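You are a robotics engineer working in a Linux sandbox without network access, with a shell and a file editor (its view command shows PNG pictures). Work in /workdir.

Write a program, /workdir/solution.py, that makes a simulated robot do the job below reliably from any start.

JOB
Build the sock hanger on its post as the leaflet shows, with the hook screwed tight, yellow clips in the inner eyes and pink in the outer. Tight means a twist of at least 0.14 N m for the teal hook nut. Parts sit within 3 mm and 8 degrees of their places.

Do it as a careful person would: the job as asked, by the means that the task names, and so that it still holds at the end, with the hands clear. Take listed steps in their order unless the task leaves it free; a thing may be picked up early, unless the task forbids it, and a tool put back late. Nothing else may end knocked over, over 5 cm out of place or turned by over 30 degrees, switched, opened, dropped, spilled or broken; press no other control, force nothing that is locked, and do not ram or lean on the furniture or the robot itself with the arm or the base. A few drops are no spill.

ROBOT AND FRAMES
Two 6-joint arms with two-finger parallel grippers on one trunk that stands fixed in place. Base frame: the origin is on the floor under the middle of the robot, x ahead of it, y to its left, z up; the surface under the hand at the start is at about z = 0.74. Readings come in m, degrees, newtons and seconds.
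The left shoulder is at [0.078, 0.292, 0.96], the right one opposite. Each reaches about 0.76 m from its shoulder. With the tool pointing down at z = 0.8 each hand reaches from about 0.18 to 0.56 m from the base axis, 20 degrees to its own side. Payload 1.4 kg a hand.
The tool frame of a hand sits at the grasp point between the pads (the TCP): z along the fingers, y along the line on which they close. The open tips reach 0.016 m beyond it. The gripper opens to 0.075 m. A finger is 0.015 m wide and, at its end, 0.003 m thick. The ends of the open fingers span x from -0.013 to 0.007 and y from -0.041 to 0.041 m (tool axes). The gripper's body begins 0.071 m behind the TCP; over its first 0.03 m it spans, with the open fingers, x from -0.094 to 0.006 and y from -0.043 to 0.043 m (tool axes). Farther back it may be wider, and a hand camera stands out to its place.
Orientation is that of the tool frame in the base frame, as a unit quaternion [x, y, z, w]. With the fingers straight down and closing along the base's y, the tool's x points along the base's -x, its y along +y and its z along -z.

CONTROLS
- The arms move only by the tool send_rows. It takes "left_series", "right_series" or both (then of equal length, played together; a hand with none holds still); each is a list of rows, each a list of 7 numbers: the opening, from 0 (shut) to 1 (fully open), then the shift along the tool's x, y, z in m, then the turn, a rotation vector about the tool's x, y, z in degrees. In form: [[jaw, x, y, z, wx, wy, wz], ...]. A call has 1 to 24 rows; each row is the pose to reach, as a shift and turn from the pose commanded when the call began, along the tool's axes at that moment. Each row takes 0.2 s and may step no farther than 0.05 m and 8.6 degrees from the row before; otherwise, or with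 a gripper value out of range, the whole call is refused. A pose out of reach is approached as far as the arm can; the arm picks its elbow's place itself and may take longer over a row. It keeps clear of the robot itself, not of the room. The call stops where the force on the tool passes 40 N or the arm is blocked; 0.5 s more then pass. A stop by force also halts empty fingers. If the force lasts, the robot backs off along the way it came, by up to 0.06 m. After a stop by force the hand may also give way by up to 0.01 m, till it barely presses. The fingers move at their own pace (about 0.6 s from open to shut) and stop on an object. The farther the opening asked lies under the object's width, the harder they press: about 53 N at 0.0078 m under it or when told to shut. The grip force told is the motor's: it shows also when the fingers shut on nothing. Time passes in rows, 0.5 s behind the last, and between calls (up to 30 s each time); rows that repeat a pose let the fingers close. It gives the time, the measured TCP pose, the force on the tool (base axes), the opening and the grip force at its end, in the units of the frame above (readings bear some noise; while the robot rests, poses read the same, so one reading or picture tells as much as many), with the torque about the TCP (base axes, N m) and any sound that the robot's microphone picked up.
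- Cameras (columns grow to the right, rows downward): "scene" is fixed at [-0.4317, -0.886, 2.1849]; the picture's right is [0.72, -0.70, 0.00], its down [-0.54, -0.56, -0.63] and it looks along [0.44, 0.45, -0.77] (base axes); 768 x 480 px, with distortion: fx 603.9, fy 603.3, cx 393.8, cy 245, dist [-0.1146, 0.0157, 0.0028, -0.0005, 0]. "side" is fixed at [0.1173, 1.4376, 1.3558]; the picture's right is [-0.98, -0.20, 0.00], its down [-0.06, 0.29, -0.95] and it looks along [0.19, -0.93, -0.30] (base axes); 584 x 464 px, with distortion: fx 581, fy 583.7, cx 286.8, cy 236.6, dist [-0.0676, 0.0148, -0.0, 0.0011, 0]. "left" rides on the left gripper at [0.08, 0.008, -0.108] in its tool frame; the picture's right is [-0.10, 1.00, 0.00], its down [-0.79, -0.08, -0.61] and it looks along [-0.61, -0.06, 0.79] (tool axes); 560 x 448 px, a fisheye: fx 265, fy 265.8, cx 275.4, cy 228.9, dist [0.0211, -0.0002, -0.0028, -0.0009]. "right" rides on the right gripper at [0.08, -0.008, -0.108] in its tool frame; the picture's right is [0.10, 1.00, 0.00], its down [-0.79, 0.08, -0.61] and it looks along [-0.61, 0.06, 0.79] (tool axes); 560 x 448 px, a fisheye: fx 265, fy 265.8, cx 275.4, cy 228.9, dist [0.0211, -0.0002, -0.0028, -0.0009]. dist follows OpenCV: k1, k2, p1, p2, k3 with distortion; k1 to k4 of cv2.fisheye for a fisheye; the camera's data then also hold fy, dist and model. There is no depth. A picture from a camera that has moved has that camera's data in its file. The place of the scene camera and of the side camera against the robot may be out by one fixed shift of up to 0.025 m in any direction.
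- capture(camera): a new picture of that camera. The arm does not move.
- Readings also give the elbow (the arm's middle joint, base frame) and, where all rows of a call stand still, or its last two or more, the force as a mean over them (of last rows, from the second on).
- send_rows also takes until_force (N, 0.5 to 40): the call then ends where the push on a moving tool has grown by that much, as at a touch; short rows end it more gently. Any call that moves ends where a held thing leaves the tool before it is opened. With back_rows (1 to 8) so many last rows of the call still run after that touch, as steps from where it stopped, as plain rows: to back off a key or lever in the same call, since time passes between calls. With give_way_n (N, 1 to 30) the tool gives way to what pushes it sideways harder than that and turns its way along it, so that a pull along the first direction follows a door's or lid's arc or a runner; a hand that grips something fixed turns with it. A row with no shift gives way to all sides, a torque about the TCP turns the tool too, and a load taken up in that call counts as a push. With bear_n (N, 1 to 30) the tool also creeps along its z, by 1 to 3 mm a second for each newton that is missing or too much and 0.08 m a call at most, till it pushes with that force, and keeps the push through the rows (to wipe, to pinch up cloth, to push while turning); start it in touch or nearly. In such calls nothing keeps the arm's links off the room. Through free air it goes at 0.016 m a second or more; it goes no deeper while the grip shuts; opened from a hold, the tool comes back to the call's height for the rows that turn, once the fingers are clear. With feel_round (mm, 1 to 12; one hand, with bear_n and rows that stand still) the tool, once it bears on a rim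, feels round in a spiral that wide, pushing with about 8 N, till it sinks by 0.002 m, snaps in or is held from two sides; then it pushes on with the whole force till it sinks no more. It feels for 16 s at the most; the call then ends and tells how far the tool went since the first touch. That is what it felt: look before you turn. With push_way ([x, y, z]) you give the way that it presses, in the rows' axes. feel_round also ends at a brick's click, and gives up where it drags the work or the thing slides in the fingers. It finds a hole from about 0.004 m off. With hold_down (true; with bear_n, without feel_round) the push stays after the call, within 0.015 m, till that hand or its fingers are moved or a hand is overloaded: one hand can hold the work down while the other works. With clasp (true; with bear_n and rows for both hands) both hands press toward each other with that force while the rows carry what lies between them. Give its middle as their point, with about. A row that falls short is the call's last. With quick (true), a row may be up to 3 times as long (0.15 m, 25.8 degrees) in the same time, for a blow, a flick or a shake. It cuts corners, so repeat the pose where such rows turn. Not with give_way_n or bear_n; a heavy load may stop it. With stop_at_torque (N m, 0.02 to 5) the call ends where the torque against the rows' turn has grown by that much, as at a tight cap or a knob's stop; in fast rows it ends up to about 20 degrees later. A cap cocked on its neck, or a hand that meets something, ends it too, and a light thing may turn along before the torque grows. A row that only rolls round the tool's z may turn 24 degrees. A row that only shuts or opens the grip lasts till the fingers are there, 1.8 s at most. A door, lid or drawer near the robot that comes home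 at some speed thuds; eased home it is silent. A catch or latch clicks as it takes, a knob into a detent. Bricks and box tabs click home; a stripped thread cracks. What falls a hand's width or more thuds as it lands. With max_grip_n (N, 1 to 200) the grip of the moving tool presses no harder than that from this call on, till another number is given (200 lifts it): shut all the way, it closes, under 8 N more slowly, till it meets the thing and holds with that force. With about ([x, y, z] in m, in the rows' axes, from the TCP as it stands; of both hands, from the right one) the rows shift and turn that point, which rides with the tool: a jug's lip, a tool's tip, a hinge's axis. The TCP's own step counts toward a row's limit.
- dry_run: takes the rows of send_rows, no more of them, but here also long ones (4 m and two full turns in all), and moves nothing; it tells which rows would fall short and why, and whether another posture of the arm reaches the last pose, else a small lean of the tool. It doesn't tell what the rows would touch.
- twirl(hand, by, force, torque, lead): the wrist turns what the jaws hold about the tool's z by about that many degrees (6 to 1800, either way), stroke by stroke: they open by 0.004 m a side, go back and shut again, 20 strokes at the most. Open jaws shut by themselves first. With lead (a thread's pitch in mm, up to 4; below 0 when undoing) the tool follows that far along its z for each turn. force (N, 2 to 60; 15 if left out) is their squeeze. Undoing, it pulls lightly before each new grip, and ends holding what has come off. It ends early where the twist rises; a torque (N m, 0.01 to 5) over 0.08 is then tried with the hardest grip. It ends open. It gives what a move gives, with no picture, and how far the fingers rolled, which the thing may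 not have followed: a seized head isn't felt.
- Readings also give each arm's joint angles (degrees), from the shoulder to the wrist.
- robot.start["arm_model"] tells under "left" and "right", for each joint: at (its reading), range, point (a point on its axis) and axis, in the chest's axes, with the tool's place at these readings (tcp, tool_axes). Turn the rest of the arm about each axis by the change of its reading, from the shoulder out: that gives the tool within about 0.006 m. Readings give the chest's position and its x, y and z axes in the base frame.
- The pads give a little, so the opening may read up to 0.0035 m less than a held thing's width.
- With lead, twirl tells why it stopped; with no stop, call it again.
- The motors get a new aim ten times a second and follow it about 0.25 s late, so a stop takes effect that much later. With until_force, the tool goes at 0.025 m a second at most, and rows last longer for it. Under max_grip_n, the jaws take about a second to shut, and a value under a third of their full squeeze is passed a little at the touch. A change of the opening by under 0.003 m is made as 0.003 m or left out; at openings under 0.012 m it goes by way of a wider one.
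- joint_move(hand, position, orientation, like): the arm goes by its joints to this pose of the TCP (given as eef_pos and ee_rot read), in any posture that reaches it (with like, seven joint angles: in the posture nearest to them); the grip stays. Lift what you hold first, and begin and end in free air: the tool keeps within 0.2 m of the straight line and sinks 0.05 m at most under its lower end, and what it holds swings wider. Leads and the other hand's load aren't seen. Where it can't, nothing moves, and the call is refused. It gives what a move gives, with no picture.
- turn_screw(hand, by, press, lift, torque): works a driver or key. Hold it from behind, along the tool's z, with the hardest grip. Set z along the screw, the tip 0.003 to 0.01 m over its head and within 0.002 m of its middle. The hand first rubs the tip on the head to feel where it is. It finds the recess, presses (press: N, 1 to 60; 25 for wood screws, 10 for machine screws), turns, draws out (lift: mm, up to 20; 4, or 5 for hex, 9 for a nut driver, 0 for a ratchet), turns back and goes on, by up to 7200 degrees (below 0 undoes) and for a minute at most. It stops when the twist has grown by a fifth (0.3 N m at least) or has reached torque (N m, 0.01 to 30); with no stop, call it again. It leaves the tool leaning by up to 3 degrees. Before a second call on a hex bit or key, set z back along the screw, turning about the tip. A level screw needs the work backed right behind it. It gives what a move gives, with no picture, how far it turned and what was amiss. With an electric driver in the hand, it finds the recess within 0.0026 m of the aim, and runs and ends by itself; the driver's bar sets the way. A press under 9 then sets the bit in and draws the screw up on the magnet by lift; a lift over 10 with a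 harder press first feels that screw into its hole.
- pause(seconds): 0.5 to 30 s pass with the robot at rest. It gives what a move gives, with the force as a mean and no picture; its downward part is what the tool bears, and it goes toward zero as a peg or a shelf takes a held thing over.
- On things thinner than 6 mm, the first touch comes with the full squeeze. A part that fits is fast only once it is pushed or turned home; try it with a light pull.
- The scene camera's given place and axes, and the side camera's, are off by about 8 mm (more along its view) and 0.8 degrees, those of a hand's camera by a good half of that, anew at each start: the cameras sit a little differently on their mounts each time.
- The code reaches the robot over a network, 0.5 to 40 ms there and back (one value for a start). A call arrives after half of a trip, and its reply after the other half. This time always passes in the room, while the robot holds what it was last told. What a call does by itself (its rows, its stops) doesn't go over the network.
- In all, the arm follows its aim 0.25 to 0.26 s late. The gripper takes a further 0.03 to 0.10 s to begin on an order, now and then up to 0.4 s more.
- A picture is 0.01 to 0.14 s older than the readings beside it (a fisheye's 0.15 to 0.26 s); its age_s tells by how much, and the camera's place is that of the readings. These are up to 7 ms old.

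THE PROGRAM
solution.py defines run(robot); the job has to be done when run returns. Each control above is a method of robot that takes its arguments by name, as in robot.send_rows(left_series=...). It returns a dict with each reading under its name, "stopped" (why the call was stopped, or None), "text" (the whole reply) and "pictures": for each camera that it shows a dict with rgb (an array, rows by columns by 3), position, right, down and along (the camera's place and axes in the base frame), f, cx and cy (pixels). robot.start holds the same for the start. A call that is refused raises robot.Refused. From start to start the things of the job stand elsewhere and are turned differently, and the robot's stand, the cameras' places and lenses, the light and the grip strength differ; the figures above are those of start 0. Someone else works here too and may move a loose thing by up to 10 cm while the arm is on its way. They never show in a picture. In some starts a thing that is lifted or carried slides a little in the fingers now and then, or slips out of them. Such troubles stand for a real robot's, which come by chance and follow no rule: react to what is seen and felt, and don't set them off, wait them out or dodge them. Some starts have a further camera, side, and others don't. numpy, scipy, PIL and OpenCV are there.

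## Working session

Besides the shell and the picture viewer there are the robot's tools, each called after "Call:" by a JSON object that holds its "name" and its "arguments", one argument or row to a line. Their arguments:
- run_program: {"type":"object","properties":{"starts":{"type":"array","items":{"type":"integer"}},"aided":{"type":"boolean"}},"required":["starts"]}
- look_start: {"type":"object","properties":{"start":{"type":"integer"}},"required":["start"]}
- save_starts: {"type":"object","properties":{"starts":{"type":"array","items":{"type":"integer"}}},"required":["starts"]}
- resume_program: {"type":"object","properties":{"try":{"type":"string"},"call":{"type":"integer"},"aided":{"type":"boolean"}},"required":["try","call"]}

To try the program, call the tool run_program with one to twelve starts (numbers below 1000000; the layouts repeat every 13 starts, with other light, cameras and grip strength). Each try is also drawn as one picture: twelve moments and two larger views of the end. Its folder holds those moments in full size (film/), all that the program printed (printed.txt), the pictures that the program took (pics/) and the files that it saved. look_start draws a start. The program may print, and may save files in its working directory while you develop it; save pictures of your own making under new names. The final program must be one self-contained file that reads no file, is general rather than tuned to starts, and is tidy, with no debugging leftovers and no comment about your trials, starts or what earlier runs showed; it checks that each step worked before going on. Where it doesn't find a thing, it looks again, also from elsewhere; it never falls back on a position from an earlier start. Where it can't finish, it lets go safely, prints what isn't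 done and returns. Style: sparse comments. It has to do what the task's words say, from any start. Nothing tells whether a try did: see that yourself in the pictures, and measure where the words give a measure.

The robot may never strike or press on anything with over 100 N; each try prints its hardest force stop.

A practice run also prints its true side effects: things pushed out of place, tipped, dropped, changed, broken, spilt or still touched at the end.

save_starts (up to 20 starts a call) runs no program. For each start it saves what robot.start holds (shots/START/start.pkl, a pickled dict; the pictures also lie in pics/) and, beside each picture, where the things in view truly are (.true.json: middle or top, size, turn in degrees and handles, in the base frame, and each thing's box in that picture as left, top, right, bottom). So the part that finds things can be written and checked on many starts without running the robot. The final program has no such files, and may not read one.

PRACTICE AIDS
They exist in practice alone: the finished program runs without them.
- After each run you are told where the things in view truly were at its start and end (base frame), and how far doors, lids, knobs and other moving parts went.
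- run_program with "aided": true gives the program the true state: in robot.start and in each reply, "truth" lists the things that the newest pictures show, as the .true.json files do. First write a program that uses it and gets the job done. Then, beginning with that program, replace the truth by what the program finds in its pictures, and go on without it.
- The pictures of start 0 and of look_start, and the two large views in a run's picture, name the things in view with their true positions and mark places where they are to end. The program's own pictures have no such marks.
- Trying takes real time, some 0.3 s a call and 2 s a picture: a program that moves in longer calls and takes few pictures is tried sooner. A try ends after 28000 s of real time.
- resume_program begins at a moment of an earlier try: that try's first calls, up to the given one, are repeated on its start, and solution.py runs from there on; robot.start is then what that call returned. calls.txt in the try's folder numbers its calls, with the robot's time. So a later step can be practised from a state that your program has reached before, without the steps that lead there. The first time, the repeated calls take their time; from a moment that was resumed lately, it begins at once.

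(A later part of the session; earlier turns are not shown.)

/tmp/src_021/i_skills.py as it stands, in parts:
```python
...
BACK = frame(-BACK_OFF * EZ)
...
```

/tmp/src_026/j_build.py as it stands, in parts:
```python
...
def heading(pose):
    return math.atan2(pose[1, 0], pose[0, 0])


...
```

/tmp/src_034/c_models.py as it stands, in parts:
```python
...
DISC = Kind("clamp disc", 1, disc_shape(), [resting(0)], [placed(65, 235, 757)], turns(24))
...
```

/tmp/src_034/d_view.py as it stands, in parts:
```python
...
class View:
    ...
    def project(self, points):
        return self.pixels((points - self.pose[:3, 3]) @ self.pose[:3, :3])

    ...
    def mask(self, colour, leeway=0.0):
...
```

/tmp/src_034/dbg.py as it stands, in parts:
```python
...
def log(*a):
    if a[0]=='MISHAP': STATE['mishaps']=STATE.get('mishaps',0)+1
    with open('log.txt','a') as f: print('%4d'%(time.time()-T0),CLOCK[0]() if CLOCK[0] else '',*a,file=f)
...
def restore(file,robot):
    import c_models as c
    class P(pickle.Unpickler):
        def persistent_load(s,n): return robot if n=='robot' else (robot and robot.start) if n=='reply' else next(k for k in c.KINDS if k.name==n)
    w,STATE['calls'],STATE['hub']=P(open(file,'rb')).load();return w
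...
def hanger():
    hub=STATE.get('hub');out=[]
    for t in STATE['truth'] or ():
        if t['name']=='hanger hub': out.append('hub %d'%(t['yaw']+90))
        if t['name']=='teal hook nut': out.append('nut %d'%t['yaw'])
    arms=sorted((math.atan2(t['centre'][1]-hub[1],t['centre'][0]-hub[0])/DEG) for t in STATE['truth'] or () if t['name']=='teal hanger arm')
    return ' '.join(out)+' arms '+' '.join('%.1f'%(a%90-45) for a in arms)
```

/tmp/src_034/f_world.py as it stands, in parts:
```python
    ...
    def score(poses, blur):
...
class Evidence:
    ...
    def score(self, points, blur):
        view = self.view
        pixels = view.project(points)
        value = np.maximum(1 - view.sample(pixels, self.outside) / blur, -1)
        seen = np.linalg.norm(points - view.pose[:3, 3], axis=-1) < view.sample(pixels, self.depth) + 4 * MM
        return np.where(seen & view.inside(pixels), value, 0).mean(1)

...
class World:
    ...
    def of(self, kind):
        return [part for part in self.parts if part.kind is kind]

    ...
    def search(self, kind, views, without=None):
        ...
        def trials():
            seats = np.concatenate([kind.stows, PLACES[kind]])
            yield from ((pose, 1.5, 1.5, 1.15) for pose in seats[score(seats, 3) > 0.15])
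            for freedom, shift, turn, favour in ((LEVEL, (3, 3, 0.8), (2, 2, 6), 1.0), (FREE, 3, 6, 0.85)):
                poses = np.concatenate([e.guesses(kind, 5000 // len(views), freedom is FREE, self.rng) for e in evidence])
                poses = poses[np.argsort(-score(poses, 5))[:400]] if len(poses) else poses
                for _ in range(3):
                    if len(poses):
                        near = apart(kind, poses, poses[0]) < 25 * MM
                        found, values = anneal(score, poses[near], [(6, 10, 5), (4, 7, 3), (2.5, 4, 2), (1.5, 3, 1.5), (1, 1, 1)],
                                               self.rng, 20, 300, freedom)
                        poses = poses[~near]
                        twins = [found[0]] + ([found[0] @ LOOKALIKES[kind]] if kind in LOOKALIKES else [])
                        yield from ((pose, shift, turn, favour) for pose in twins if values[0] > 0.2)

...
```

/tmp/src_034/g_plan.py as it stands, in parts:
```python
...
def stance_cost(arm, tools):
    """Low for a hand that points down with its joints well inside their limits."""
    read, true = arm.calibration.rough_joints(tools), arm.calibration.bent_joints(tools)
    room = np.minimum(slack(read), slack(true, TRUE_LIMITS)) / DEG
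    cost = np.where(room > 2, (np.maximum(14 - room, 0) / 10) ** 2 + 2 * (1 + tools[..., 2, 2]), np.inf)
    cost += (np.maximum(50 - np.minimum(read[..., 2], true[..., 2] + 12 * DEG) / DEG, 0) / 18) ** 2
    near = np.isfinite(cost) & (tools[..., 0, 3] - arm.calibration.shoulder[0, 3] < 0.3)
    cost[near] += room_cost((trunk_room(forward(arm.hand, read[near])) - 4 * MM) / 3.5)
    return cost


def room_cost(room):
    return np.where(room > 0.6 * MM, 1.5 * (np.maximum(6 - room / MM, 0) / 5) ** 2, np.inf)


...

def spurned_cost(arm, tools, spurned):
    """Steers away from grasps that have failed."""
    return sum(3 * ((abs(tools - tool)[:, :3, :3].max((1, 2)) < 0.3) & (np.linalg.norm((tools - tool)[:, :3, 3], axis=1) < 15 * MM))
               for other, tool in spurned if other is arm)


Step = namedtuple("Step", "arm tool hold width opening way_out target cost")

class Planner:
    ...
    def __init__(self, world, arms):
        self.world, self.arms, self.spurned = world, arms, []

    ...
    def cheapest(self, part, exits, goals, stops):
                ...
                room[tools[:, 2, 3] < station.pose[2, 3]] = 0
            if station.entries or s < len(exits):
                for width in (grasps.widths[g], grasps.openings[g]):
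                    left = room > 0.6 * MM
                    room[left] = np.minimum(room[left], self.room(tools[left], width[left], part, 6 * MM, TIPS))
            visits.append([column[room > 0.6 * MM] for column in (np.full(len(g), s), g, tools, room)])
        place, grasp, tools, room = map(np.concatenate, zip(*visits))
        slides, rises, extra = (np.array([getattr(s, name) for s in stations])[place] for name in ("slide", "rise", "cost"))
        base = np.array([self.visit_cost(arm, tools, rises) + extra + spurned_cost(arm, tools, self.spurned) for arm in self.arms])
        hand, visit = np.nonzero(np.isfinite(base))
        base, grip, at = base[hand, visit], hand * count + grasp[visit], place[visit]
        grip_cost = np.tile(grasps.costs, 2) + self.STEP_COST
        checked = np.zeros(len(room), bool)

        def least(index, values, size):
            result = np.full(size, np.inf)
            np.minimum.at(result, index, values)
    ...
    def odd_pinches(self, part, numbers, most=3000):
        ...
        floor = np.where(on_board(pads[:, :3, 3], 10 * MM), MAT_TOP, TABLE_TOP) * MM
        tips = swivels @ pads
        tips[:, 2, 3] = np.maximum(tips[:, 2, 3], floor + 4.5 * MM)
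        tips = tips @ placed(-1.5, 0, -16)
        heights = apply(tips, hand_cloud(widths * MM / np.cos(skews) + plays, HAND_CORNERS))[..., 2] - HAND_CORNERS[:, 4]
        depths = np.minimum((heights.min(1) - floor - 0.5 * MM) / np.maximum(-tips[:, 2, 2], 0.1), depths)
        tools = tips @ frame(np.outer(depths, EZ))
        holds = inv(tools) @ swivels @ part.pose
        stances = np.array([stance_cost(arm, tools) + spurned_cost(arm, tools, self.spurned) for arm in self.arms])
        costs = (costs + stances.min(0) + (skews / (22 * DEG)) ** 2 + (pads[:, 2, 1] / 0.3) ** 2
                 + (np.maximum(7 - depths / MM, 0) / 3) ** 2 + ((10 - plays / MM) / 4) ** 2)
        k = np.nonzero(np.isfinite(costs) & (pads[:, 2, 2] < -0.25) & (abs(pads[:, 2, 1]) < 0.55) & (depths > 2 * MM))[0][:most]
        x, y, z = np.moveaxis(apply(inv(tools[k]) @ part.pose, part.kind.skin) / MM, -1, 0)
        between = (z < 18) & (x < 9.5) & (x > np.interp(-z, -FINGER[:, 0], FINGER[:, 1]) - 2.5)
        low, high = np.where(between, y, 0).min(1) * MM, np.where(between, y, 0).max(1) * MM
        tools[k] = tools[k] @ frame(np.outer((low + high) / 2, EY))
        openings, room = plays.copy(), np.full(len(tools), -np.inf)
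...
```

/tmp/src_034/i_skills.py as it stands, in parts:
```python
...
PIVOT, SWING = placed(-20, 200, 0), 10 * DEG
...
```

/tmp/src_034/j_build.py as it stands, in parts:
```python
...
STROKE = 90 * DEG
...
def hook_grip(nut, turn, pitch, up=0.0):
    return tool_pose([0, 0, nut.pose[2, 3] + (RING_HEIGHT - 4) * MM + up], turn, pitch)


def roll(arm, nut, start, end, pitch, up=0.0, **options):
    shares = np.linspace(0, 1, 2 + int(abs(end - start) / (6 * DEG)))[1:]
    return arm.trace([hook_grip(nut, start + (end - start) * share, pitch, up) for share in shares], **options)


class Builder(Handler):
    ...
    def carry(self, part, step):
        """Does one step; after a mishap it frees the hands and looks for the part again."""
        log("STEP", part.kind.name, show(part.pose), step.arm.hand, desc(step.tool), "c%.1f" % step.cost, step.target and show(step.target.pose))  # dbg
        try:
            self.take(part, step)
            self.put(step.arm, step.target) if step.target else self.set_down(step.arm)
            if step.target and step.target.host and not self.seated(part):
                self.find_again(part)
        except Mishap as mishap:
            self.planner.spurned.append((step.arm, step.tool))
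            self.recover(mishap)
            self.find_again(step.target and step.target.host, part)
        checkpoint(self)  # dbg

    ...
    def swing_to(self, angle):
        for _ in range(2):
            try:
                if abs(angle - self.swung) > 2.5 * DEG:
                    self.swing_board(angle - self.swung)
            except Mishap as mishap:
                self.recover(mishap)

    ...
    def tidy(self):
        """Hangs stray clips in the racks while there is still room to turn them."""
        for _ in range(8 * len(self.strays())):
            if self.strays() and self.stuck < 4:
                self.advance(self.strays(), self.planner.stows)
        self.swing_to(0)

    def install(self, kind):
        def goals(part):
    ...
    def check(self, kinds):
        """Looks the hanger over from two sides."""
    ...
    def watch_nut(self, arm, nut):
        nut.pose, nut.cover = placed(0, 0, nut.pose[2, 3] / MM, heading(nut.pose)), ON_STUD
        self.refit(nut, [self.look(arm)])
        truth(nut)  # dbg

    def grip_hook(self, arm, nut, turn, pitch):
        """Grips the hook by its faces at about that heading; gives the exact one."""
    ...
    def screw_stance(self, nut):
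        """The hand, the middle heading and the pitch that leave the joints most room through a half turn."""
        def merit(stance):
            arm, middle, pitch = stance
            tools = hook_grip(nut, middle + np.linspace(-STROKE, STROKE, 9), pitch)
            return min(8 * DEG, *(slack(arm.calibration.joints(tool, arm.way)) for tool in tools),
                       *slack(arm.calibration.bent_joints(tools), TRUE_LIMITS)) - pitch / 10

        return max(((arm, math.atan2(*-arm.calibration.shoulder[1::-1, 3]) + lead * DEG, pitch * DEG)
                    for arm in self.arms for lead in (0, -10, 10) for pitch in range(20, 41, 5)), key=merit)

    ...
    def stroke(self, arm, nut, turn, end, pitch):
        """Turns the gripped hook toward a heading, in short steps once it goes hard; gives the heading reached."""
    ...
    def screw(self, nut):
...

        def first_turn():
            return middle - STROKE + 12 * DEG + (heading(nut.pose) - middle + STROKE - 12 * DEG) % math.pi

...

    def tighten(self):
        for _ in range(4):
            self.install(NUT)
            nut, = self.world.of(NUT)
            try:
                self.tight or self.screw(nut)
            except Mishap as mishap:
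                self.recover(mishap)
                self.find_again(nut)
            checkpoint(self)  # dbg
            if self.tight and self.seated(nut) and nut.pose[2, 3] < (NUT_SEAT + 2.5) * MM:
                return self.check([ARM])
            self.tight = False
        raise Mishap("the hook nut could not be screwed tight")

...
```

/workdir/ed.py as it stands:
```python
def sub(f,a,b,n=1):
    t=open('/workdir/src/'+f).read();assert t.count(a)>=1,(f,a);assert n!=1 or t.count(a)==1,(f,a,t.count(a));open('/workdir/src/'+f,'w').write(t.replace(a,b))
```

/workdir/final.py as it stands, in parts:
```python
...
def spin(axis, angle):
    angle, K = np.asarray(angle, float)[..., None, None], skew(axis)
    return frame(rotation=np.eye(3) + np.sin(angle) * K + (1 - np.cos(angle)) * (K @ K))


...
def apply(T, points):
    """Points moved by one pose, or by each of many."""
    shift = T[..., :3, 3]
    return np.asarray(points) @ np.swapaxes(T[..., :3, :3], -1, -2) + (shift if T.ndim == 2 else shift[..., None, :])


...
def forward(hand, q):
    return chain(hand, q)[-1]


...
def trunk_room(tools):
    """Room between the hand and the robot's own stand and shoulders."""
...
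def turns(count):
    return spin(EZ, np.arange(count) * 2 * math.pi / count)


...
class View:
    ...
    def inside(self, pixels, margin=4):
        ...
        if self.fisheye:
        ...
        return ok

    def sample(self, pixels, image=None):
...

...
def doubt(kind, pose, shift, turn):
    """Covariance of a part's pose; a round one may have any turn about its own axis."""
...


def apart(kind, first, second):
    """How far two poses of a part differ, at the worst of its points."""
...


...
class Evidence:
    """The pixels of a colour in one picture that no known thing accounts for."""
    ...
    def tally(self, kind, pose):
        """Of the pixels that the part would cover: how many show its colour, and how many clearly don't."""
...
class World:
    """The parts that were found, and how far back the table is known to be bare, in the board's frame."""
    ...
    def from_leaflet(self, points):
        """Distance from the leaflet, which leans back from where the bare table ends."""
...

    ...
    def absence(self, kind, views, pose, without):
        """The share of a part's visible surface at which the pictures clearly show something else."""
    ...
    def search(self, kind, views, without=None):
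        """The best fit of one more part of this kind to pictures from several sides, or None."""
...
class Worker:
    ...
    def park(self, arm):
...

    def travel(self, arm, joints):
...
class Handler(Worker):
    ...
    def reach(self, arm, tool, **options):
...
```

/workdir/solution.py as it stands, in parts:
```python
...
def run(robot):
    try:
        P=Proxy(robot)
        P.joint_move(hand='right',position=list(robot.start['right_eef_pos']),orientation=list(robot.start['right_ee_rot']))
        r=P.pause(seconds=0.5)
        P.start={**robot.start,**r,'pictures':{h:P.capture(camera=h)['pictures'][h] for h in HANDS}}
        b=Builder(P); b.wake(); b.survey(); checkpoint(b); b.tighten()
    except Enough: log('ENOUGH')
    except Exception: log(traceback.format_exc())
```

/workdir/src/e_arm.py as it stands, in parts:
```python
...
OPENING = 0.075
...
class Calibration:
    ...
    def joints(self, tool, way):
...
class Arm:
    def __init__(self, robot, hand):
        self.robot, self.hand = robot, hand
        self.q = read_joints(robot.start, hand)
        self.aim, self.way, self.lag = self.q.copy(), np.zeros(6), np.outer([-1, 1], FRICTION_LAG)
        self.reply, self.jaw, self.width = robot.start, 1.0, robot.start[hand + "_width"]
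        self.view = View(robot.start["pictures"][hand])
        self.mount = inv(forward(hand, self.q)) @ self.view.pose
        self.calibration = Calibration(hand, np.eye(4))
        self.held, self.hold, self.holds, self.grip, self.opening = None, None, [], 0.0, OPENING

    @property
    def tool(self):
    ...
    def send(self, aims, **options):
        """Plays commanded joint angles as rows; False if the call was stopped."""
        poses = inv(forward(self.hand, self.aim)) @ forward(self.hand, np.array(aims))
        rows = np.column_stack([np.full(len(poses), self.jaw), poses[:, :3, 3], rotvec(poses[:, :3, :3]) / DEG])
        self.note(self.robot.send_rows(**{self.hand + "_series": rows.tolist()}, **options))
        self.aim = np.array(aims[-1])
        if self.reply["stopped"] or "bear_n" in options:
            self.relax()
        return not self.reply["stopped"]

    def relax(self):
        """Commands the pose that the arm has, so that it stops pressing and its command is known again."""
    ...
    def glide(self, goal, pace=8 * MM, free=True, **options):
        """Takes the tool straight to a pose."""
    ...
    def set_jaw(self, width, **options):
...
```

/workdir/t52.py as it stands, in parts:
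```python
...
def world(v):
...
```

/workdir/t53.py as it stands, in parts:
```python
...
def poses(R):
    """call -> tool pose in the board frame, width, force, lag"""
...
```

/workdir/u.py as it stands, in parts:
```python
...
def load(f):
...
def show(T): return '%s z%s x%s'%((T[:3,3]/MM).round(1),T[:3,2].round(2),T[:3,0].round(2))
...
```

```bash
cd /workdir; grep -n "spurned" src/*.py; python3 - <<'E'
from ed import sub
sub('e_arm.py','''        self.held, self.hold, self.holds, self.grip, self.opening = None, None, [], 0.0, OPENING
''','''        self.held, self.hold, self.holds, self.grip, self.opening = None, None, [], 0.0, OPENING
        self.spurned = []
''')
sub('e_arm.py','''            self.relax()
            return False
        if free and len(path) > 2:''','''            self.spurned.append(self.calibration.tool(path[-1], self.way))
            self.relax()
            return False
        if free and len(path) > 2:''')
sub('g_plan.py','''    """Low for a hand that points down with its joints well inside their limits."""''','''    """Low for a hand that points down with its joints well inside their limits, away from poses that have failed."""''')
sub('g_plan.py','''    cost[near] += room_cost((trunk_room(forward(arm.hand, read[near])) - 4 * MM) / 3.5)
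    return cost
''','''    cost[near] += room_cost((trunk_room(forward(arm.hand, read[near])) - 4 * MM) / 3.5)
    for miss in (tools - tool for tool in arm.spurned):
        cost += 9 * ((abs(miss[..., :3, :3]).max((-2, -1)) < 0.3) & (np.linalg.norm(miss[..., :3, 3], axis=-1) < 15 * MM))
    return cost
''')
sub('g_plan.py','''def spurned_cost(arm, tools, spurned):
    """Steers away from grasps that have failed."""
    return sum(3 * ((abs(tools - tool)[:, :3, :3].max((1, 2)) < 0.3) & (np.linalg.norm((tools - tool)[:, :3, 3], axis=1) < 15 * MM))
               for other, tool in spurned if other is arm)


''','')
sub('g_plan.py','self.world, self.arms, self.spurned = world, arms, []','self.world, self.arms = world, arms')
sub('g_plan.py',' + extra + spurned_cost(arm, tools, self.spurned) for',' + extra for')
sub('g_plan.py','stance_cost(arm, tools) + spurned_cost(arm, tools, self.spurned) for','stance_cost(arm, tools) for')
sub('j_build.py','self.planner.spurned.append((step.arm, step.tool))','step.arm.spurned.append(step.tool)')
sub('j_build.py','''            tools = hook_grip(nut, middle + np.linspace(-STROKE, STROKE, 9), pitch)''','''            tools = hook_grip(nut, middle + np.linspace(-STROKE, STROKE + 8 * DEG, 9), pitch)''')
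sub('j_build.py','TRUE_LIMITS)) - pitch / 10','TRUE_LIMITS)) + pitch / 10')
sub('j_build.py','for pitch in range(20, 41, 5)), key=merit)','for pitch in (10, 15, 20)), key=merit)')
s=open('src/j_build.py').read()
a=s.index('        def first_turn():');b=s.index('    def tighten(self):')
s=s[:a]+'''        turn, least, arm.opening = middle, middle - STROKE + 12 * DEG, 64 * MM
        self.park(self.arms[arm is self.arms[0]])
        arm.set_jaw(arm.opening)
        self.travel(arm, arm.calibration.joints(hook_grip(nut, middle, pitch, 50 * MM), arm.way))
        self.watch_nut(arm, nut)
        self.reach(arm, hook_grip(nut, middle, pitch))
        for _ in range(16):
            start = least + (heading(nut.pose) - least) % math.pi
            roll(arm, nut, turn, start, pitch)
            turn = self.grip_hook(arm, nut, start, pitch)
            hold = inv(arm.tool) @ nut.pose
            turn = self.stroke(arm, nut, turn, middle - STROKE, pitch)
            nut.pose = arm.tool @ hold
            arm.relax()
            arm.set_jaw(arm.opening)
            if self.tight:
                turn = self.centre_hub(arm, nut, turn, pitch)
                break
        roll(arm, nut, turn, middle, pitch)
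        self.reach(arm, hook_grip(nut, middle, pitch, 50 * MM))
        self.watch_nut(arm, nut)

    def centre_hub(self, arm, nut, turn, pitch):
        """Screwing takes the hub to the end of its play in the post; this turns it back to the middle."""
        turn = self.grip_hook(arm, nut, turn, pitch) + HUB_PLAY + 0.5 * DEG
        arm.glide(hook_grip(nut, turn, pitch), free=False)
        arm.set_jaw(arm.opening)
        log("centred", hanger())  # dbg
        nut.pose = spin(EZ, HUB_PLAY) @ nut.pose
        return turn

'''+s[b:]
open('src/j_build.py','w').write(s)
sub('j_build.py','''        for _ in range(4):
            self.install(NUT)
            nut, = self.world.of(NUT)''','''        for attempt in range(5):
            if attempt == 2:
                self.swing_to(SWING)
            self.install(NUT)
            nut, = self.world.of(NUT)''')
sub('j_build.py','''                return self.check([ARM])
''','''                self.swing_to(0)
                return self.check([ARM])
''')
sub('f_world.py','''            seats = np.concatenate([kind.stows, PLACES[kind]])
            yield from ((pose, 1.5, 1.5, 1.15) for pose in seats[score(seats, 3) > 0.15])''','''            seats = np.concatenate([kind.stows, PLACES[kind]])
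            if kind is NUT:
                seats = np.array([poses[score(poses, 3).argmax()] for poses in seats[:, None] @ turns(48)])
            yield from ((pose, 1.5, 1.5, 1.15) for pose in seats[score(seats, 3) > 0.15])''')
E
sed -n '/def screw_stance/,/def crooked/p' src/j_build.py
```

```text
src/g_plan.py:140:def spurned_cost(arm, tools, spurned):
src/g_plan.py:143:               for other, tool in spurned if other is arm)
src/g_plan.py:153:        self.world, self.arms, self.spurned = world, arms, []
src/g_plan.py:257:        base = np.array([self.visit_cost(arm, tools, rises) + extra + spurned_cost(arm, tools, self.spurned) for arm in self.arms])
src/g_plan.py:321:        stances = np.array([stance_cost(arm, tools) + spurned_cost(arm, tools, self.spurned) for arm in self.arms])
src/j_build.py:51:            self.planner.spurned.append((step.arm, step.tool))
    def screw_stance(self, nut):
        """The hand, the middle heading and the pitch that leave the joints most room through a half turn."""
        def merit(stance):
            arm, middle, pitch = stance
            tools = hook_grip(nut, middle + np.linspace(-STROKE, STROKE + 8 * DEG, 9), pitch)
            return min(8 * DEG, *(slack(arm.calibration.joints(tool, arm.way)) for tool in tools),
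                       *slack(arm.calibration.bent_joints(tools), TRUE_LIMITS)) + pitch / 10

        return max(((arm, math.atan2(*-arm.calibration.shoulder[1::-1, 3]) + lead * DEG, pitch * DEG)
                    for arm in self.arms for lead in (0, -10, 10) for pitch in (10, 15, 20)), key=merit)

    def twist(self, back=1):
        """How far a recent torque reading lies over those of the freely running nut."""
        return self.twists[-back] - np.percentile(self.twists, 25) if len(self.twists) >= back else 0.0

    def stroke(self, arm, nut, turn, end, pitch):
        """Turns the gripped hook toward a heading, in short steps once it goes hard; gives the heading reached."""
        stops, stopped = 0, False
        while turn > end + 2 * DEG and not self.tight:
            hard = stopped or self.twist() > 0.08
            goal = max(end, turn - (8 if hard else 60) * DEG)
            stopped = not roll(arm, nut, turn, goal, pitch, -MM, free=False, stop_at_torque=1.0 if hard else 0.3)
            stops += stopped
            if stops > 6 or not arm.gripping:
                raise Mishap("the hook does not turn")
            if stopped:
                turn += wrap(heading(arm.tool) + math.pi - turn)
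            else:
                self.twists.append(arm.reading("torque")[2])
                turn, self.tight = goal, self.twist() > TIGHT and self.twist(2) > 0.7 * TIGHT
                log("  twist", round(turn / DEG), arm.reading("torque") * 100, "%.2f" % self.twist(), "%.1f" % ((arm.aim - arm.q)[5] / DEG))  # dbg
        return turn

    def screw(self, nut):
        """Turns the hook clockwise in half turns until the twist has grown enough."""
        arm, middle, pitch = self.screw_stance(nut)
        log("screw", arm.hand, middle / DEG, pitch / DEG)  # dbg

        turn, least, arm.opening = middle, middle - STROKE + 12 * DEG, 64 * MM
        self.park(self.arms[arm is self.arms[0]])
        arm.set_jaw(arm.opening)
        self.travel(arm, arm.calibration.joints(hook_grip(nut, middle, pitch, 50 * MM), arm.way))
        self.watch_nut(arm, nut)
        self.reach(arm, hook_grip(nut, middle, pitch))
        for _ in range(16):
            start = least + (heading(nut.pose) - least) % math.pi
            roll(arm, nut, turn, start, pitch)
            turn = self.grip_hook(arm, nut, start, pitch)
            hold = inv(arm.tool) @ nut.pose
            turn = self.stroke(arm, nut, turn, middle - STROKE, pitch)
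            nut.pose = arm.tool @ hold
            arm.relax()
            arm.set_jaw(arm.opening)
            if self.tight:
                turn = self.centre_hub(arm, nut, turn, pitch)
                break
        roll(arm, nut, turn, middle, pitch)
        self.reach(arm, hook_grip(nut, middle, pitch, 50 * MM))
        self.watch_nut(arm, nut)

    def centre_hub(self, arm, nut, turn, pitch):
        """Screwing takes the hub to the end of its play in the post; this turns it back to the middle."""
        turn = self.grip_hook(arm, nut, turn, pitch) + HUB_PLAY + 0.5 * DEG
        arm.glide(hook_grip(nut, turn, pitch), free=False)
        arm.set_jaw(arm.opening)
        log("centred", hanger())  # dbg
        nut.pose = spin(EZ, HUB_PLAY) @ nut.pose
        return turn

    def tighten(self):
        for attempt in range(5):
            if attempt == 2:
                self.swing_to(SWING)
            self.install(NUT)
            nut, = self.world.of(NUT)
            try:
                self.tight or self.screw(nut)
            except Mishap as mishap:
                self.recover(mishap)
                self.find_again(nut)
            checkpoint(self)  # dbg
            if self.tight and self.seated(nut) and nut.pose[2, 3] < (NUT_SEAT + 2.5) * MM:
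                self.swing_to(0)
                return self.check([ARM])
            self.tight = False
        raise Mishap("the hook nut could not be screwed tight")

    def crooked(self, limit=2 * MM):
```

```bash
cd /workdir; python3 - <<'E'
from ed import sub
sub('j_build.py','''pitch / DEG)  # dbg

        turn, least''','''pitch / DEG)  # dbg
        turn, least''')
E
sed -i 's/b.tighten()/b.assemble()/; s/most=3/most=6/' solution.py
```

```text
(no output)
```

Call:
{"name": "resume_program", "arguments": {
  "try": "034_start2005",
  "call": 593,
  "aided": true
}}

```text
start 2005: the program ran to its end; ended at 1478 s after 209 calls; force stops 0; side effects: none; picture: runs/037_start2005/film.png
truly, at the start (base frame, m): teal hanger arm middle [0.45, 0.21, 0.764], turned 0.0 degrees; yellow sock clip middle [0.451, -0.363, 0.757], turned 149.0 degrees; pink sock clip middle [0.43, -0.419, 0.794], turned -90.0 degrees; teal hanger arm middle [0.45, 0.153, 0.764], turned 0.0 degrees; yellow sock clip middle [0.43, -0.473, 0.794], turned -90.0 degrees; pink sock clip middle [0.456, -0.523, 0.757], turned 167.0 degrees; teal hanger arm middle [0.45, 0.096, 0.764], turned 0.0 degrees; yellow sock clip middle [0.54, -0.419, 0.794], turned -90.0 degrees; pink sock clip middle [0.565, -0.342, 0.757], turned -15.0 degrees; teal hanger arm middle [0.45, 0.039, 0.764], turned 0.0 degrees; yellow sock clip middle [0.54, -0.527, 0.794], turned -90.0 degrees; pink sock clip middle [0.54, -0.473, 0.794], turned -90.0 degrees; white clamp disc middle [0.59, 0.075, 0.761], turned -90.0 degrees; teal hook nut middle [0.628, 0.169, 0.759], turned -55.0 degrees; brown work board middle [0.505, -0.16, 0.778], turned -90.0 degrees; hanger hub middle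 [0.525, -0.16, 0.82], turned -90.0 degrees
truly, at the end (base frame, m): teal hanger arm middle [0.465, -0.103, 0.822], turned 135.0 degrees; yellow sock clip middle [0.426, -0.365, 0.794], turned 87.0 degrees; pink sock clip middle [0.424, -0.418, 0.794], turned -90.0 degrees; teal hanger arm middle [0.464, -0.216, 0.822], turned -135.0 degrees; yellow sock clip middle [0.423, -0.472, 0.794], turned -90.0 degrees; pink sock clip middle [0.424, -0.527, 0.794], turned 19.0 degrees; teal hanger arm middle [0.578, -0.104, 0.822], turned 45.0 degrees; yellow sock clip middle [0.534, -0.419, 0.794], turned -90.0 degrees; pink sock clip middle [0.536, -0.365, 0.794], turned 64.0 degrees; teal hanger arm middle [0.577, -0.217, 0.822], turned -45.0 degrees; yellow sock clip middle [0.533, -0.527, 0.794], turned -90.0 degrees; pink sock clip middle [0.533, -0.473, 0.794], turned -90.0 degrees; white clamp disc middle [0.521, -0.161, 0.831], turned -119.0 degrees; teal hook nut middle [0.521, -0.16, 0.881], turned 104.0 degrees; hanger hub middle [0.521, -0.16, 0.82], turned -91.0 degrees; brown work board middle [0.501, -0.16, 0.778], turned -90.0 degrees
```

```bash
cd /workdir; grep -vE "look|TRUTH" runs/037_start2005/log.txt | cut -c1-170 | sed -n 1,45p; grep -E "look" runs/037_start2005/log.txt | head -12| cut -c1-150
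```

```text
  32 c14 t982 board [np.float64(0.87)] 623
  54 c22 t993 board [np.float64(0.82)] 593
 131 c40 t1032 FOUND hanger arm [-14.6 -14.1 817.2] z[ 0.01 -0.01  1.  ] x[-0.7  -0.71  0.  ] 0.92 349
 134 c40 t1032 FOUND hanger arm [-14.4  13.8 817.5] z[0.   0.01 1.  ] x[-0.71  0.71 -0.  ] 0.91 218
 137 c40 t1032 FOUND hanger arm [ 13.2  14.1 817.9] z[0.01 0.   1.  ] x[ 0.71  0.71 -0.01] 0.81 152
 140 c40 t1032 FOUND hanger arm [ 14.3 -14.2 816.9] z[0.03 0.03 1.  ] x[ 0.71 -0.71  0.  ] 0.81 92
 146 c40 t1032 FOUND hook nut [ -0.   -0.4 841.3] z[0.01 0.03 1.  ] x[ 0.84  0.54 -0.03] 0.71 150
 147 c40 t1032 FOUND yellow clip [ -94.2 -205.4  817.3] z[-0. -0.  1.] x[-0.12  0.99  0.  ] 0.97 187
 149 c40 t1032 FOUND yellow clip [ -95.7 -312.7  817.1] z[-0.    0.01  1.  ] x[ 0.1   0.99 -0.01] 0.94 187
 150 c40 t1032 FOUND yellow clip [  14.1 -258.8  816.7] z[0. 0. 1.] x[-0.04  1.   -0.  ] 0.93 99
 151 c40 t1032 FOUND yellow clip [  14.2 -367.2  816.8] z[0.01 0.   1.  ] x[-0.02  1.   -0.  ] 0.97 179
 152 c40 t1032 FOUND pink clip [ -95.7 -258.6  817.1] z[0.   0.01 1.  ] x[ 0.17  0.99 -0.01] 0.95 189
 153 c40 t1032 FOUND pink clip [ -94.3 -367.9  816.9] z[ 0. -0.  1.] x[-0.51  0.86  0.  ] 0.84 129
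 154 c40 t1032 FOUND pink clip [  16.  -204.7  816.9] z[0. 0. 1.] x[ 0.38  0.93 -0.  ] 0.98 160
 155 c40 t1032 FOUND pink clip [  14.2 -313.1  816.9] z[0. 0. 1.] x[-0.04  1.   -0.  ] 0.97 186
 240 c53 t1086 FOUND clamp disc [264.2 114.6 738.8] z[ 0.4  -0.07  0.92] x[ 0.61 -0.72 -0.32] 0.54 135
 240 c53 t1086 CHECKPOINT 53
 273 c60 t1105 confirm hanger arm 0.89 150 abs 0.08 [ 0.  -0.3 -0.8 -0.4 -0.   0. ]
 273 c60 t1105 confirm hanger arm 0.87 206 abs 0.06 [ 0.3  0.7 -0.8  0.5 -0.5  0.4]
 273 c60 t1105 confirm hanger arm 0.81 171 abs 0.00 [ 2.  -0.  -1.3 -0.5 -1.2  0.8]
 273 c60 t1105 confirm hanger arm 0.85 153 abs 0.06 [ 0.6 -0.4 -0.3  2.4 -1.7  0.2]
 277 c60 t1105 STUCK 1 ['[263.1 115.7 740.2] z[ 0.3  -0.05  0.95] x[ 0.2  -0.97 -0.11]']
 319 c70 t1128 FOUND clamp disc [253.9  47.1 740.8] z[ 0.75 -0.01  0.66] x[ 0.55  0.56 -0.62] 0.60 93
 323 c70 t1128 STUCK 2 ['[251.3  47.5 744.4] z[ 0.75 -0.01  0.66] x[ 0.63  0.34 -0.7 ]']
 524 c113 t1238 FOUND clamp disc [259.7 129.  741.2] z[0.53 0.01 0.85] x[-0.1   0.99  0.05] 0.61 38
 528 c113 t1238 STUCK 3 ['[257.3 129.3 744.3] z[0.5  0.03 0.87] x[-0.17  0.98  0.07]']
 638 c140 t1299 FOUND clamp disc [275.5 128.5 735.4] z[ 0.37 -0.    0.93] x[-0.43  0.89  0.17] 0.61 128
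 642 c140 t1299 STUCK 4 ['[276.  128.9 737.3] z[0.3  0.01 0.95] x[-0.4   0.91  0.12]']
 791 c174 t1383 FOUND clamp disc [261.6 144.  739.8] z[ 0.48 -0.    0.88] x[-0.38  0.9   0.21] 0.52 100
 794 c174 t1383 STUCK 5 ['[259.8 144.5 742.4] z[0.44 0.02 0.9 ] x[-0.11  0.99  0.03]']
 915 c199 t1447 FOUND clamp disc [263.6  64.7 741.9] z[0.42 0.06 0.9 ] x[ 0.63 -0.73 -0.24] 0.60 104
 919 c199 t1447 STUCK 6 ['[262.9  64.3 744.1] z[0.36 0.06 0.93] x[ 0.81 -0.51 -0.28]']
 966 c209 t1478 FOUND clamp disc [264.9 137.  738.6] z[ 0.49 -0.05  0.87] x[-0.33 -0.94  0.13] 0.67 117
 970 c209 t1478 STUCK 7 ['[264.7 138.3 741.1] z[ 0.43 -0.07  0.9 ] x[-0.46 -0.87  0.16]']
 970 c209 t1478 Traceback (most recent call last):
  File "solution.py", line 12, in run
    b=Builder(P); b.wake(); b.survey(); checkpoint(b); b.assemble()
                                                       ~~~~~~~~~~^^
  File "/workdir/src/j_build.py", line 258, in assemble
    self.install(DISC)
    ~~~~~~~~~~~~^^^^^^
  File "/workdir/src/j_build.py", line 116, in install
    self.advance([part for part in parts if goals(part)], goals)
    ~~~~~~~~~~~~^^^^^^^^^^^^^^^^^^^^^^^^^^^^^^^^^^^^^^^^^^^^^^^^
  File "/workdir/src/j_build.py", line 75, in advance
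  33 c14 t982 look r 0.88 625 span 30 [-33.4 -40.1   4.3   0.9   3.2   2.8]
  54 c22 t993 look l 0.82 592 span 30 [-7.2  5.  -0.4 -0.6  1.2  1.6]
  67 c25 t1001 look r 0.90 154 span 30 [-7.2 -1.6 -0.6  0.3  0.8  0.2]
  76 c27 t1006 look r 0.75 483 span 16 [1.1 2.4 1.1 0.2 0.1 0. ]
  81 c29 t1008 look r 0.74 432 span 10 [-0.   1.6 -1.1 -0.   0.   0.2]
  90 c31 t1012 look r 0.89 228 span 9 [-0.8 -1.2 -0.4 -0.1  0.   0.2]
 104 c34 t1020 look l 0.92 263 span 29 [ 2.1 -3.2  0.2  0.2 -0.2 -0. ]
 112 c36 t1024 look l 0.94 442 span 14 [ 1.7 -1.3 -0.3 -0.   0.1 -0.1]
 121 c38 t1028 look l 0.87 184 span 16 [-0.  -0.4  0.6 -0.2 -0.  -0.1]
 129 c40 t1032 look l 0.86 429 span 10 [-0.1 -0.8  1.2 -0.2  0.4  0.2]
 199 c42 t1061 look l 0.93 272 span 10 [-1.8 -1.  -0.3  0.   0.3 -0. ]
 208 c45 t1068 look l 0.88 207 span 9 [ 0.8  0.8  1.5  0.  -0.4  0.2]
```

```bash
cd /workdir; cat > t79.py <<'E'
from u import *
from j_build import *
b=restore('runs/037_start2005/cp/53.pkl',None);W=b.world
W.parts=[p for p in W.parts if p.kind is not DISC]
V=[pickle.load(open(f,'rb')) for f in sorted(glob.glob('runs/037_start2005/views/*.pkl'))]
for v in V: v.rgb=v.rgb.astype(np.float32)
print(len(V),W.foot/MM)
for name,views in (('first',V[2:10]),('next',V[10:16]),('hub',V[16:18])):
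    ev=[Evidence(W,v,WHITE,None) for v in views]
    pose=PLACES[DISC][0]
    fit=W.fit(DISC,views,pose,doubt(DISC,pose,1.5,1.5),None,spans=(9,6,3))
    print(name,sum(e.score(apply(pose[None],DISC.core),3) for e in ev),'share %.2f'%fit.share,fit.count,sum(e.tally(DISC,fit.pose) for e in ev),'abs',W.absence(DISC,views,fit.pose,None),apart(DISC,pose,fit.pose)/MM)
    f=W.search(DISC,views);print(f and show(f.pose),f and W.from_leaflet(apply(f.pose,DISC.centre))/MM)
E
python3 t79.py
```

```text
74 [300. 300. 300. 300. 300. 300. 300. 300. 300. 300. 300. 300. 300. 300. 300. 300. 255. 255. 255. 255. 255. 255. 300. 300. 300. 300. 300. 300. 300. 300. 300. 300. 300.
 210. 210. 210. 210. 210. 195. 195. 195. 195. 195. 265. 265. 265. 265. 300. 300. 300. 300.]
first [0.15] share 0.92 198 [114   9] abs 0.0 0.2202636363765385
None None
next [0.37] share 0.82 119 [99  4] abs 0.0 0.07242852457136902
None None
hub [0.09] share 0.81 106 [273  17] abs 0.0 0.7175107894893168
None None
```

```bash
cd /workdir; cat > t80.py <<'E'
from u import *
from j_build import *
b=restore('runs/037_start2005/cp/53.pkl',None);W=b.world
d=W.of(DISC)[0]
V=[pickle.load(open(f,'rb')) for f in sorted(glob.glob('runs/037_start2005/views/*.pkl'))]
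out=[]
for v in V[8:16]:
    v.rgb=v.rgb.astype(np.float32)
    im=v.rgb.astype(np.uint8).copy();m=im.copy();m[v.mask(WOOD)>0]=(255,128,0);m[v.mask(WHITE)>0]=(0,0,255)
    for x,y in v.project(apply(d.pose,DISC.skin)).astype(int): cv2.circle(im,(int(x),int(y)),1,(255,0,0),-1)
    for x,y in v.project(np.c_[W.foot,W.BACK[:,0,1],W.BACK[:,0,2]]).astype(int): cv2.circle(im,(int(x),int(y)),2,(0,160,0),-1)
    out.append(np.vstack([im,m]))
cv2.imwrite('v/a.png',cv2.resize(np.hstack(out[1:8:2]),None,fx=.75,fy=.75,interpolation=cv2.INTER_AREA)[...,::-1])
E
python3 t80.py; sed -n '/^def unclipped/,/^class Outline/p' src/d_view.py
```

```text
def unclipped(rgb):
    """Undoes the camera's compression of highlights."""
    return rgb + 0.085 * np.maximum(rgb - 195, 0) ** 2


def contrast_table():
    """For each pair of colours, the mix of tints that steps by about one between them."""
    step = tint(PAINT)[:, None] - tint(PAINT)[None]
    for pair in ((WHITE, GREY), (WHITE, RIM), (RIM, GREY), (BLACK, GREY), (BLACK, WHITE), (BLACK, RIM), (BLACK, ROOM)):
        for a, b in (pair, pair[::-1]):
            step[a, b] = step[a, b].mean()
    step[STEEL] = step[:, STEEL] = 0
    for colour in (GREY, WOOD, WHITE, RIM):
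        step[colour, ROOM] = step[ROOM, colour] = 0
    return step / np.maximum((step ** 2).sum(-1, keepdims=True), 1e-9)


CONTRAST = contrast_table()


class View:
    """One picture with its lens and the pose of its camera."""

    def __init__(self, picture):
        self.rgb = np.asarray(picture["rgb"], np.float32)
        self.focal = np.array([picture["f"], picture.get("fy", picture["f"])])
        self.middle = np.array([picture["cx"], picture["cy"]])
        self.dist = np.asarray(picture.get("dist", np.zeros(5)), float)
        self.fisheye = picture.get("model") == "fisheye"
        axes = np.column_stack([picture[name] for name in ("right", "down", "along")])
        self.pose = frame(picture["position"], Rotation.from_matrix(axes).as_matrix())
        self.mount, self.width = np.eye(4), 0.0
        self.white, self.grey, self.casts = np.ones(3, np.float32), 130.0, []

    def bent(self, angle):
        return angle * np.polyval(np.r_[self.dist[3::-1], 1], angle ** 2)

    def pixels(self, local):
        if self.fisheye:
            side = np.hypot(local[..., :1], local[..., 1:2]) + 1e-12
            flat = local[..., :2] / side * self.bent(np.minimum(np.arctan2(side, local[..., 2:]), 1.6))
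        else:
            flat = np.clip(local[..., :2] / np.maximum(local[..., 2:], 1e-3), -1.2, 1.2)
            flat = flat * np.polyval([self.dist[1], self.dist[0], 1], (flat ** 2).sum(-1, keepdims=True))
        return flat * self.focal + self.middle

    def project(self, points):
        return self.pixels((points - self.pose[:3, 3]) @ self.pose[:3, :3])

    def rays(self, pixels):
        flat = (pixels - self.middle) / self.focal
        size = np.linalg.norm(flat, axis=-1, keepdims=True) + 1e-12
        true = size.copy()
        for _ in range(5):
            true += size - (self.bent(true) if self.fisheye
                            else true * np.polyval([self.dist[1], self.dist[0], 1], true ** 2))
        angle = true if self.fisheye else np.arctan(true)
        return np.concatenate([flat / size * np.sin(angle), np.cos(angle)], axis=-1) @ self.pose[:3, :3].T

    def on_level(self, pixels, z):
        rays = self.rays(pixels)
        return self.pose[:3, 3] + rays * ((z - self.pose[2, 3]) / np.minimum(rays[..., 2:], -1e-3))

    def inside(self, pixels, margin=4):
        ok = ((pixels > margin) & (pixels < np.array(self.rgb.shape[1::-1]) - 1 - margin)).all(-1)
        if self.fisheye:
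            ok &= np.linalg.norm(pixels - self.middle, axis=-1) < 1.06 * self.focal[0] - margin
        return ok

    def sample(self, pixels, image=None):
        pixels = pixels.astype(np.float32)
        return cv2.remap(self.rgb if image is None else image, pixels[..., 0], pixels[..., 1], cv2.INTER_LINEAR,
                         borderMode=cv2.BORDER_REPLICATE)

    @property
    def tool(self):
        return self.pose @ inv(self.mount)

    def render(self, items, step=3):
        """Distance, colour and item that each pixel should show, with the gripper in view."""
        height, width = self.rgb.shape[:2]
        pixels = np.stack(np.meshgrid(np.arange(0, width, step), np.arange(0, height, step)), -1) + (step - 1) / 2
        maps = Scene(items + gripper_items(self.tool, self.width)).cast(self.pose[:3, 3], self.rays(pixels.reshape(-1, 2)))
        maps[0][~self.inside(pixels, 1).ravel()] = 0
        return [m.reshape(pixels.shape[:2]).repeat(step, 0).repeat(step, 1)[:height, :width] for m in maps]

    def balance(self, before, items):
        """Takes the mat, in this picture and the earlier ones, as the measure of colour cast and brightness."""
        mat = self.rgb[self.render(items, 6)[1] == GREY]
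        self.white, self.grey, self.casts = before.white, before.grey, before.casts
        if len(mat) > 12000:
            cast = (np.median(mat, 0) + 1) / PAINT[GREY]
            self.casts = self.casts + [cast / cast.mean()]
            self.white, self.grey = np.float32(np.median(self.casts, 0)), np.percentile(mat[:, 1], 70)

    def mask(self, colour, leeway=0.0):
        r, g, b = np.moveaxis(cv2.GaussianBlur(self.rgb, (0, 0), 0.7) / self.white, -1, 0)
        light = (r + g + b) / 3 + 10
        red, yellow, margin = (r - g) / light, (g - b) / light, 4 / light - leeway
        if colour == TEAL:
            return (red < -0.12 - margin) & (abs(yellow) < 0.3)
        if colour == PINK:
            return (red > 0.11 + margin) & (red - 3.5 * yellow > 0.37 + 2 * margin)
        if colour == YELLOW:
            return yellow > 0.27 + 0.68 * np.maximum(red, 0) + margin
        if colour == WOOD:
            return (b < 0.8 * r) & (g < r) & (g > b)
        if leeway:
            return (yellow < 0.06) | (g > 1.2 * self.grey) & (b > 0.8 * r)
        return (b > 0.83 * r) & (g > 0.83 * r) & (r > 0.88 * g) & (g > 1.25 * self.grey) & (yellow < 0.09)

    def possible(self, colour):
        """Pixels that may be of the colour, in glare or in shade."""
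        return self.mask(colour, 0.1) | (self.rgb.max(-1) < 0.35 * self.grey) | (np.median(self.rgb, -1) > 236)


class Outline:
```

View /workdir/v/a.png

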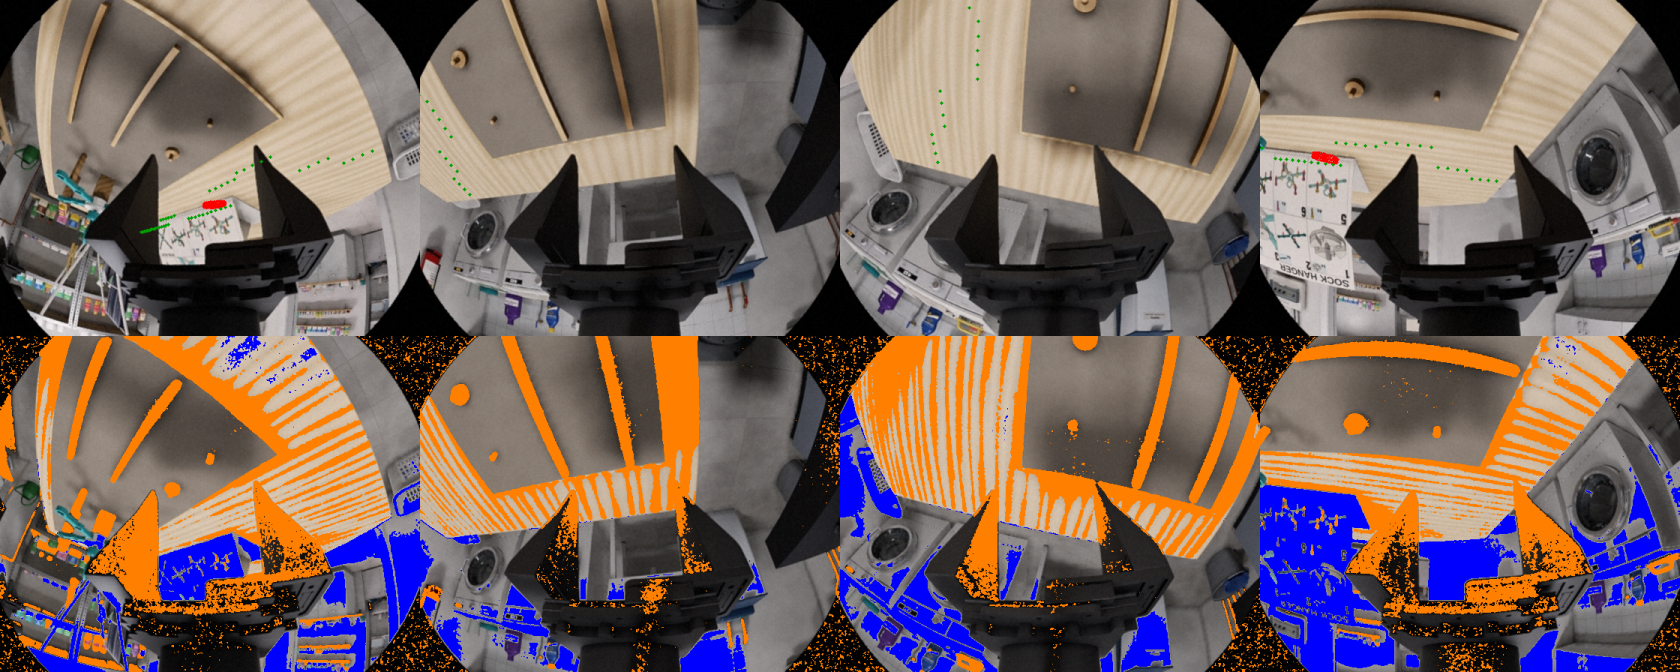

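```bash
cd /workdir; grep -n "mask(" src/*.py | cut -c1-140; cat > t81.py <<'E'
from u import *
from j_build import *
np.set_printoptions(precision=0,linewidth=250)
def wood(v,lim,dark):
    r,g,b=np.moveaxis(cv2.GaussianBlur(v.rgb,(0,0),0.7)/v.white,-1,0)
    return (b<lim*r)&(g<r)&(g>b)&(g>dark*v.grey)
for R in ['037_start2005','030_start169','030_start179','030_start180','030_start181','028_start159','028_start164','028_start163']:
    F=sorted(glob.glob('runs/%s/views/*.pkl'%R))
    V=[pickle.load(open(f,'rb')) for f in F[:60]]
    print(R)
    for lim,dark in ((0.8,0),(0.8,0.6),(0.85,0.6)):
        W=World();res=[]
        for i,v in enumerate(V):
            v.rgb=v.rgb.astype(np.float32)
            px=v.project(W.BACK)
            teal=v.mask(TEAL)
            plain=cv2.erode(np.float32(wood(v,lim,dark)|teal),np.ones((2,2)))
            W.bare|=v.inside(px)&(v.sample(px,plain)>0.4)
            if i in (9,len(V)-1): res.append(' '.join('%d'%x for x in (175+5*minimum_filter1d(np.cumprod(W.bare,axis=1).sum(1),5))[5:47:4]))
        print('  ',lim,dark,' | '.join(res))
E
python3 t81.py
```

```text
src/d_view.py:111:    def mask(self, colour, leeway=0.0):
src/d_view.py:129:        return self.mask(colour, 0.1) | (self.rgb.max(-1) < 0.35 * self.grey) | (np.median(self.rgb, -1) > 236)
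src/f_world.py:99:        rows, columns = np.nonzero(view.mask(colour))
src/f_world.py:166:        plain = cv2.erode(np.float32(view.mask(WOOD) | view.mask(TEAL)), np.ones((2, 2)))
037_start2005
   0.8 0 300 300 250 245 255 300 300 210 210 195 260 | 300 300 300 300 300 300 300 300 300 300 300
   0.8 0.6 175 175 175 185 175 175 175 185 175 195 175 | 270 270 240 290 290 280 265 230 195 200 175
   0.85 0.6 300 300 250 250 255 260 260 265 300 300 300 | 300 300 300 290 290 280 265 265 300 300 300
030_start169
   0.8 0 300 275 225 225 235 300 300 280 285 300 300 | 300 300 300 300 300 300 300 300 300 300 300
   0.8 0.6 300 260 225 225 235 250 260 270 285 175 175 | 300 300 300 300 300 260 265 275 300 175 175
   0.85 0.6 300 300 230 230 240 250 260 275 285 300 245 | 300 300 300 300 300 260 270 275 300 300 245
030_start179
   0.8 0 175 175 175 200 175 175 180 195 180 175 175 | 175 175 300 300 220 175 200 300 300 300 175
   0.8 0.6 175 175 175 175 175 175 180 185 180 175 175 | 175 175 300 300 215 175 200 190 180 175 175
   0.85 0.6 175 175 175 210 200 195 190 185 185 300 300 | 175 175 300 300 215 200 200 190 220 300 300
030_start180
   0.8 0 300 300 200 195 190 230 175 175 195 300 300 | 300 300 300 300 300 300 300 300 300 300 300
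   0.8 0.6 300 300 200 195 190 180 175 175 185 300 300 | 300 300 300 300 200 225 210 175 225 300 300
   0.85 0.6 300 300 300 300 265 265 235 190 190 300 300 | 300 300 300 300 300 300 300 300 300 300 300
030_start181
   0.8 0 300 300 300 300 260 260 215 205 220 300 300 | 300 300 300 300 300 300 300 300 300 300 300
   0.8 0.6 300 300 300 285 260 235 215 190 190 300 300 | 300 300 300 300 300 245 245 205 225 300 300
   0.85 0.6 300 300 300 290 265 240 220 200 205 300 300 | 300 300 300 300 300 245 245 205 225 300 300
028_start159
   0.8 0 300 300 235 235 240 300 290 300 300 300 300 | 300 300 240 240 300 300 300 300 300 300 300
   0.8 0.6 285 250 235 235 240 245 250 255 300 300 300 | 300 290 240 240 245 250 255 255 300 300 300
   0.85 0.6 300 300 245 245 250 250 255 260 300 300 300 | 300 300 245 245 250 250 260 260 300 300 300
028_start164
   0.8 0 300 300 300 280 260 250 240 240 300 300 300 | 300 300 300 300 300 300 240 240 300 300 300
   0.8 0.6 300 300 300 280 255 235 210 210 300 300 300 | 300 300 300 300 300 235 210 210 300 300 300
   0.85 0.6 300 300 300 300 270 250 220 225 300 300 300 | 300 300 300 300 300 250 220 225 300 300 300
028_start163
   0.8 0 300 300 300 300 205 205 215 300 250 250 300 | 300 300 300 300 300 215 215 300 300 300 300
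   0.8 0.6 300 300 300 300 195 205 215 225 235 250 300 | 300 300 300 300 300 215 215 235 235 290 300
   0.85 0.6 300 300 300 300 235 290 245 230 235 300 300 | 300 300 300 300 300 290 245 245 245 300 300
```

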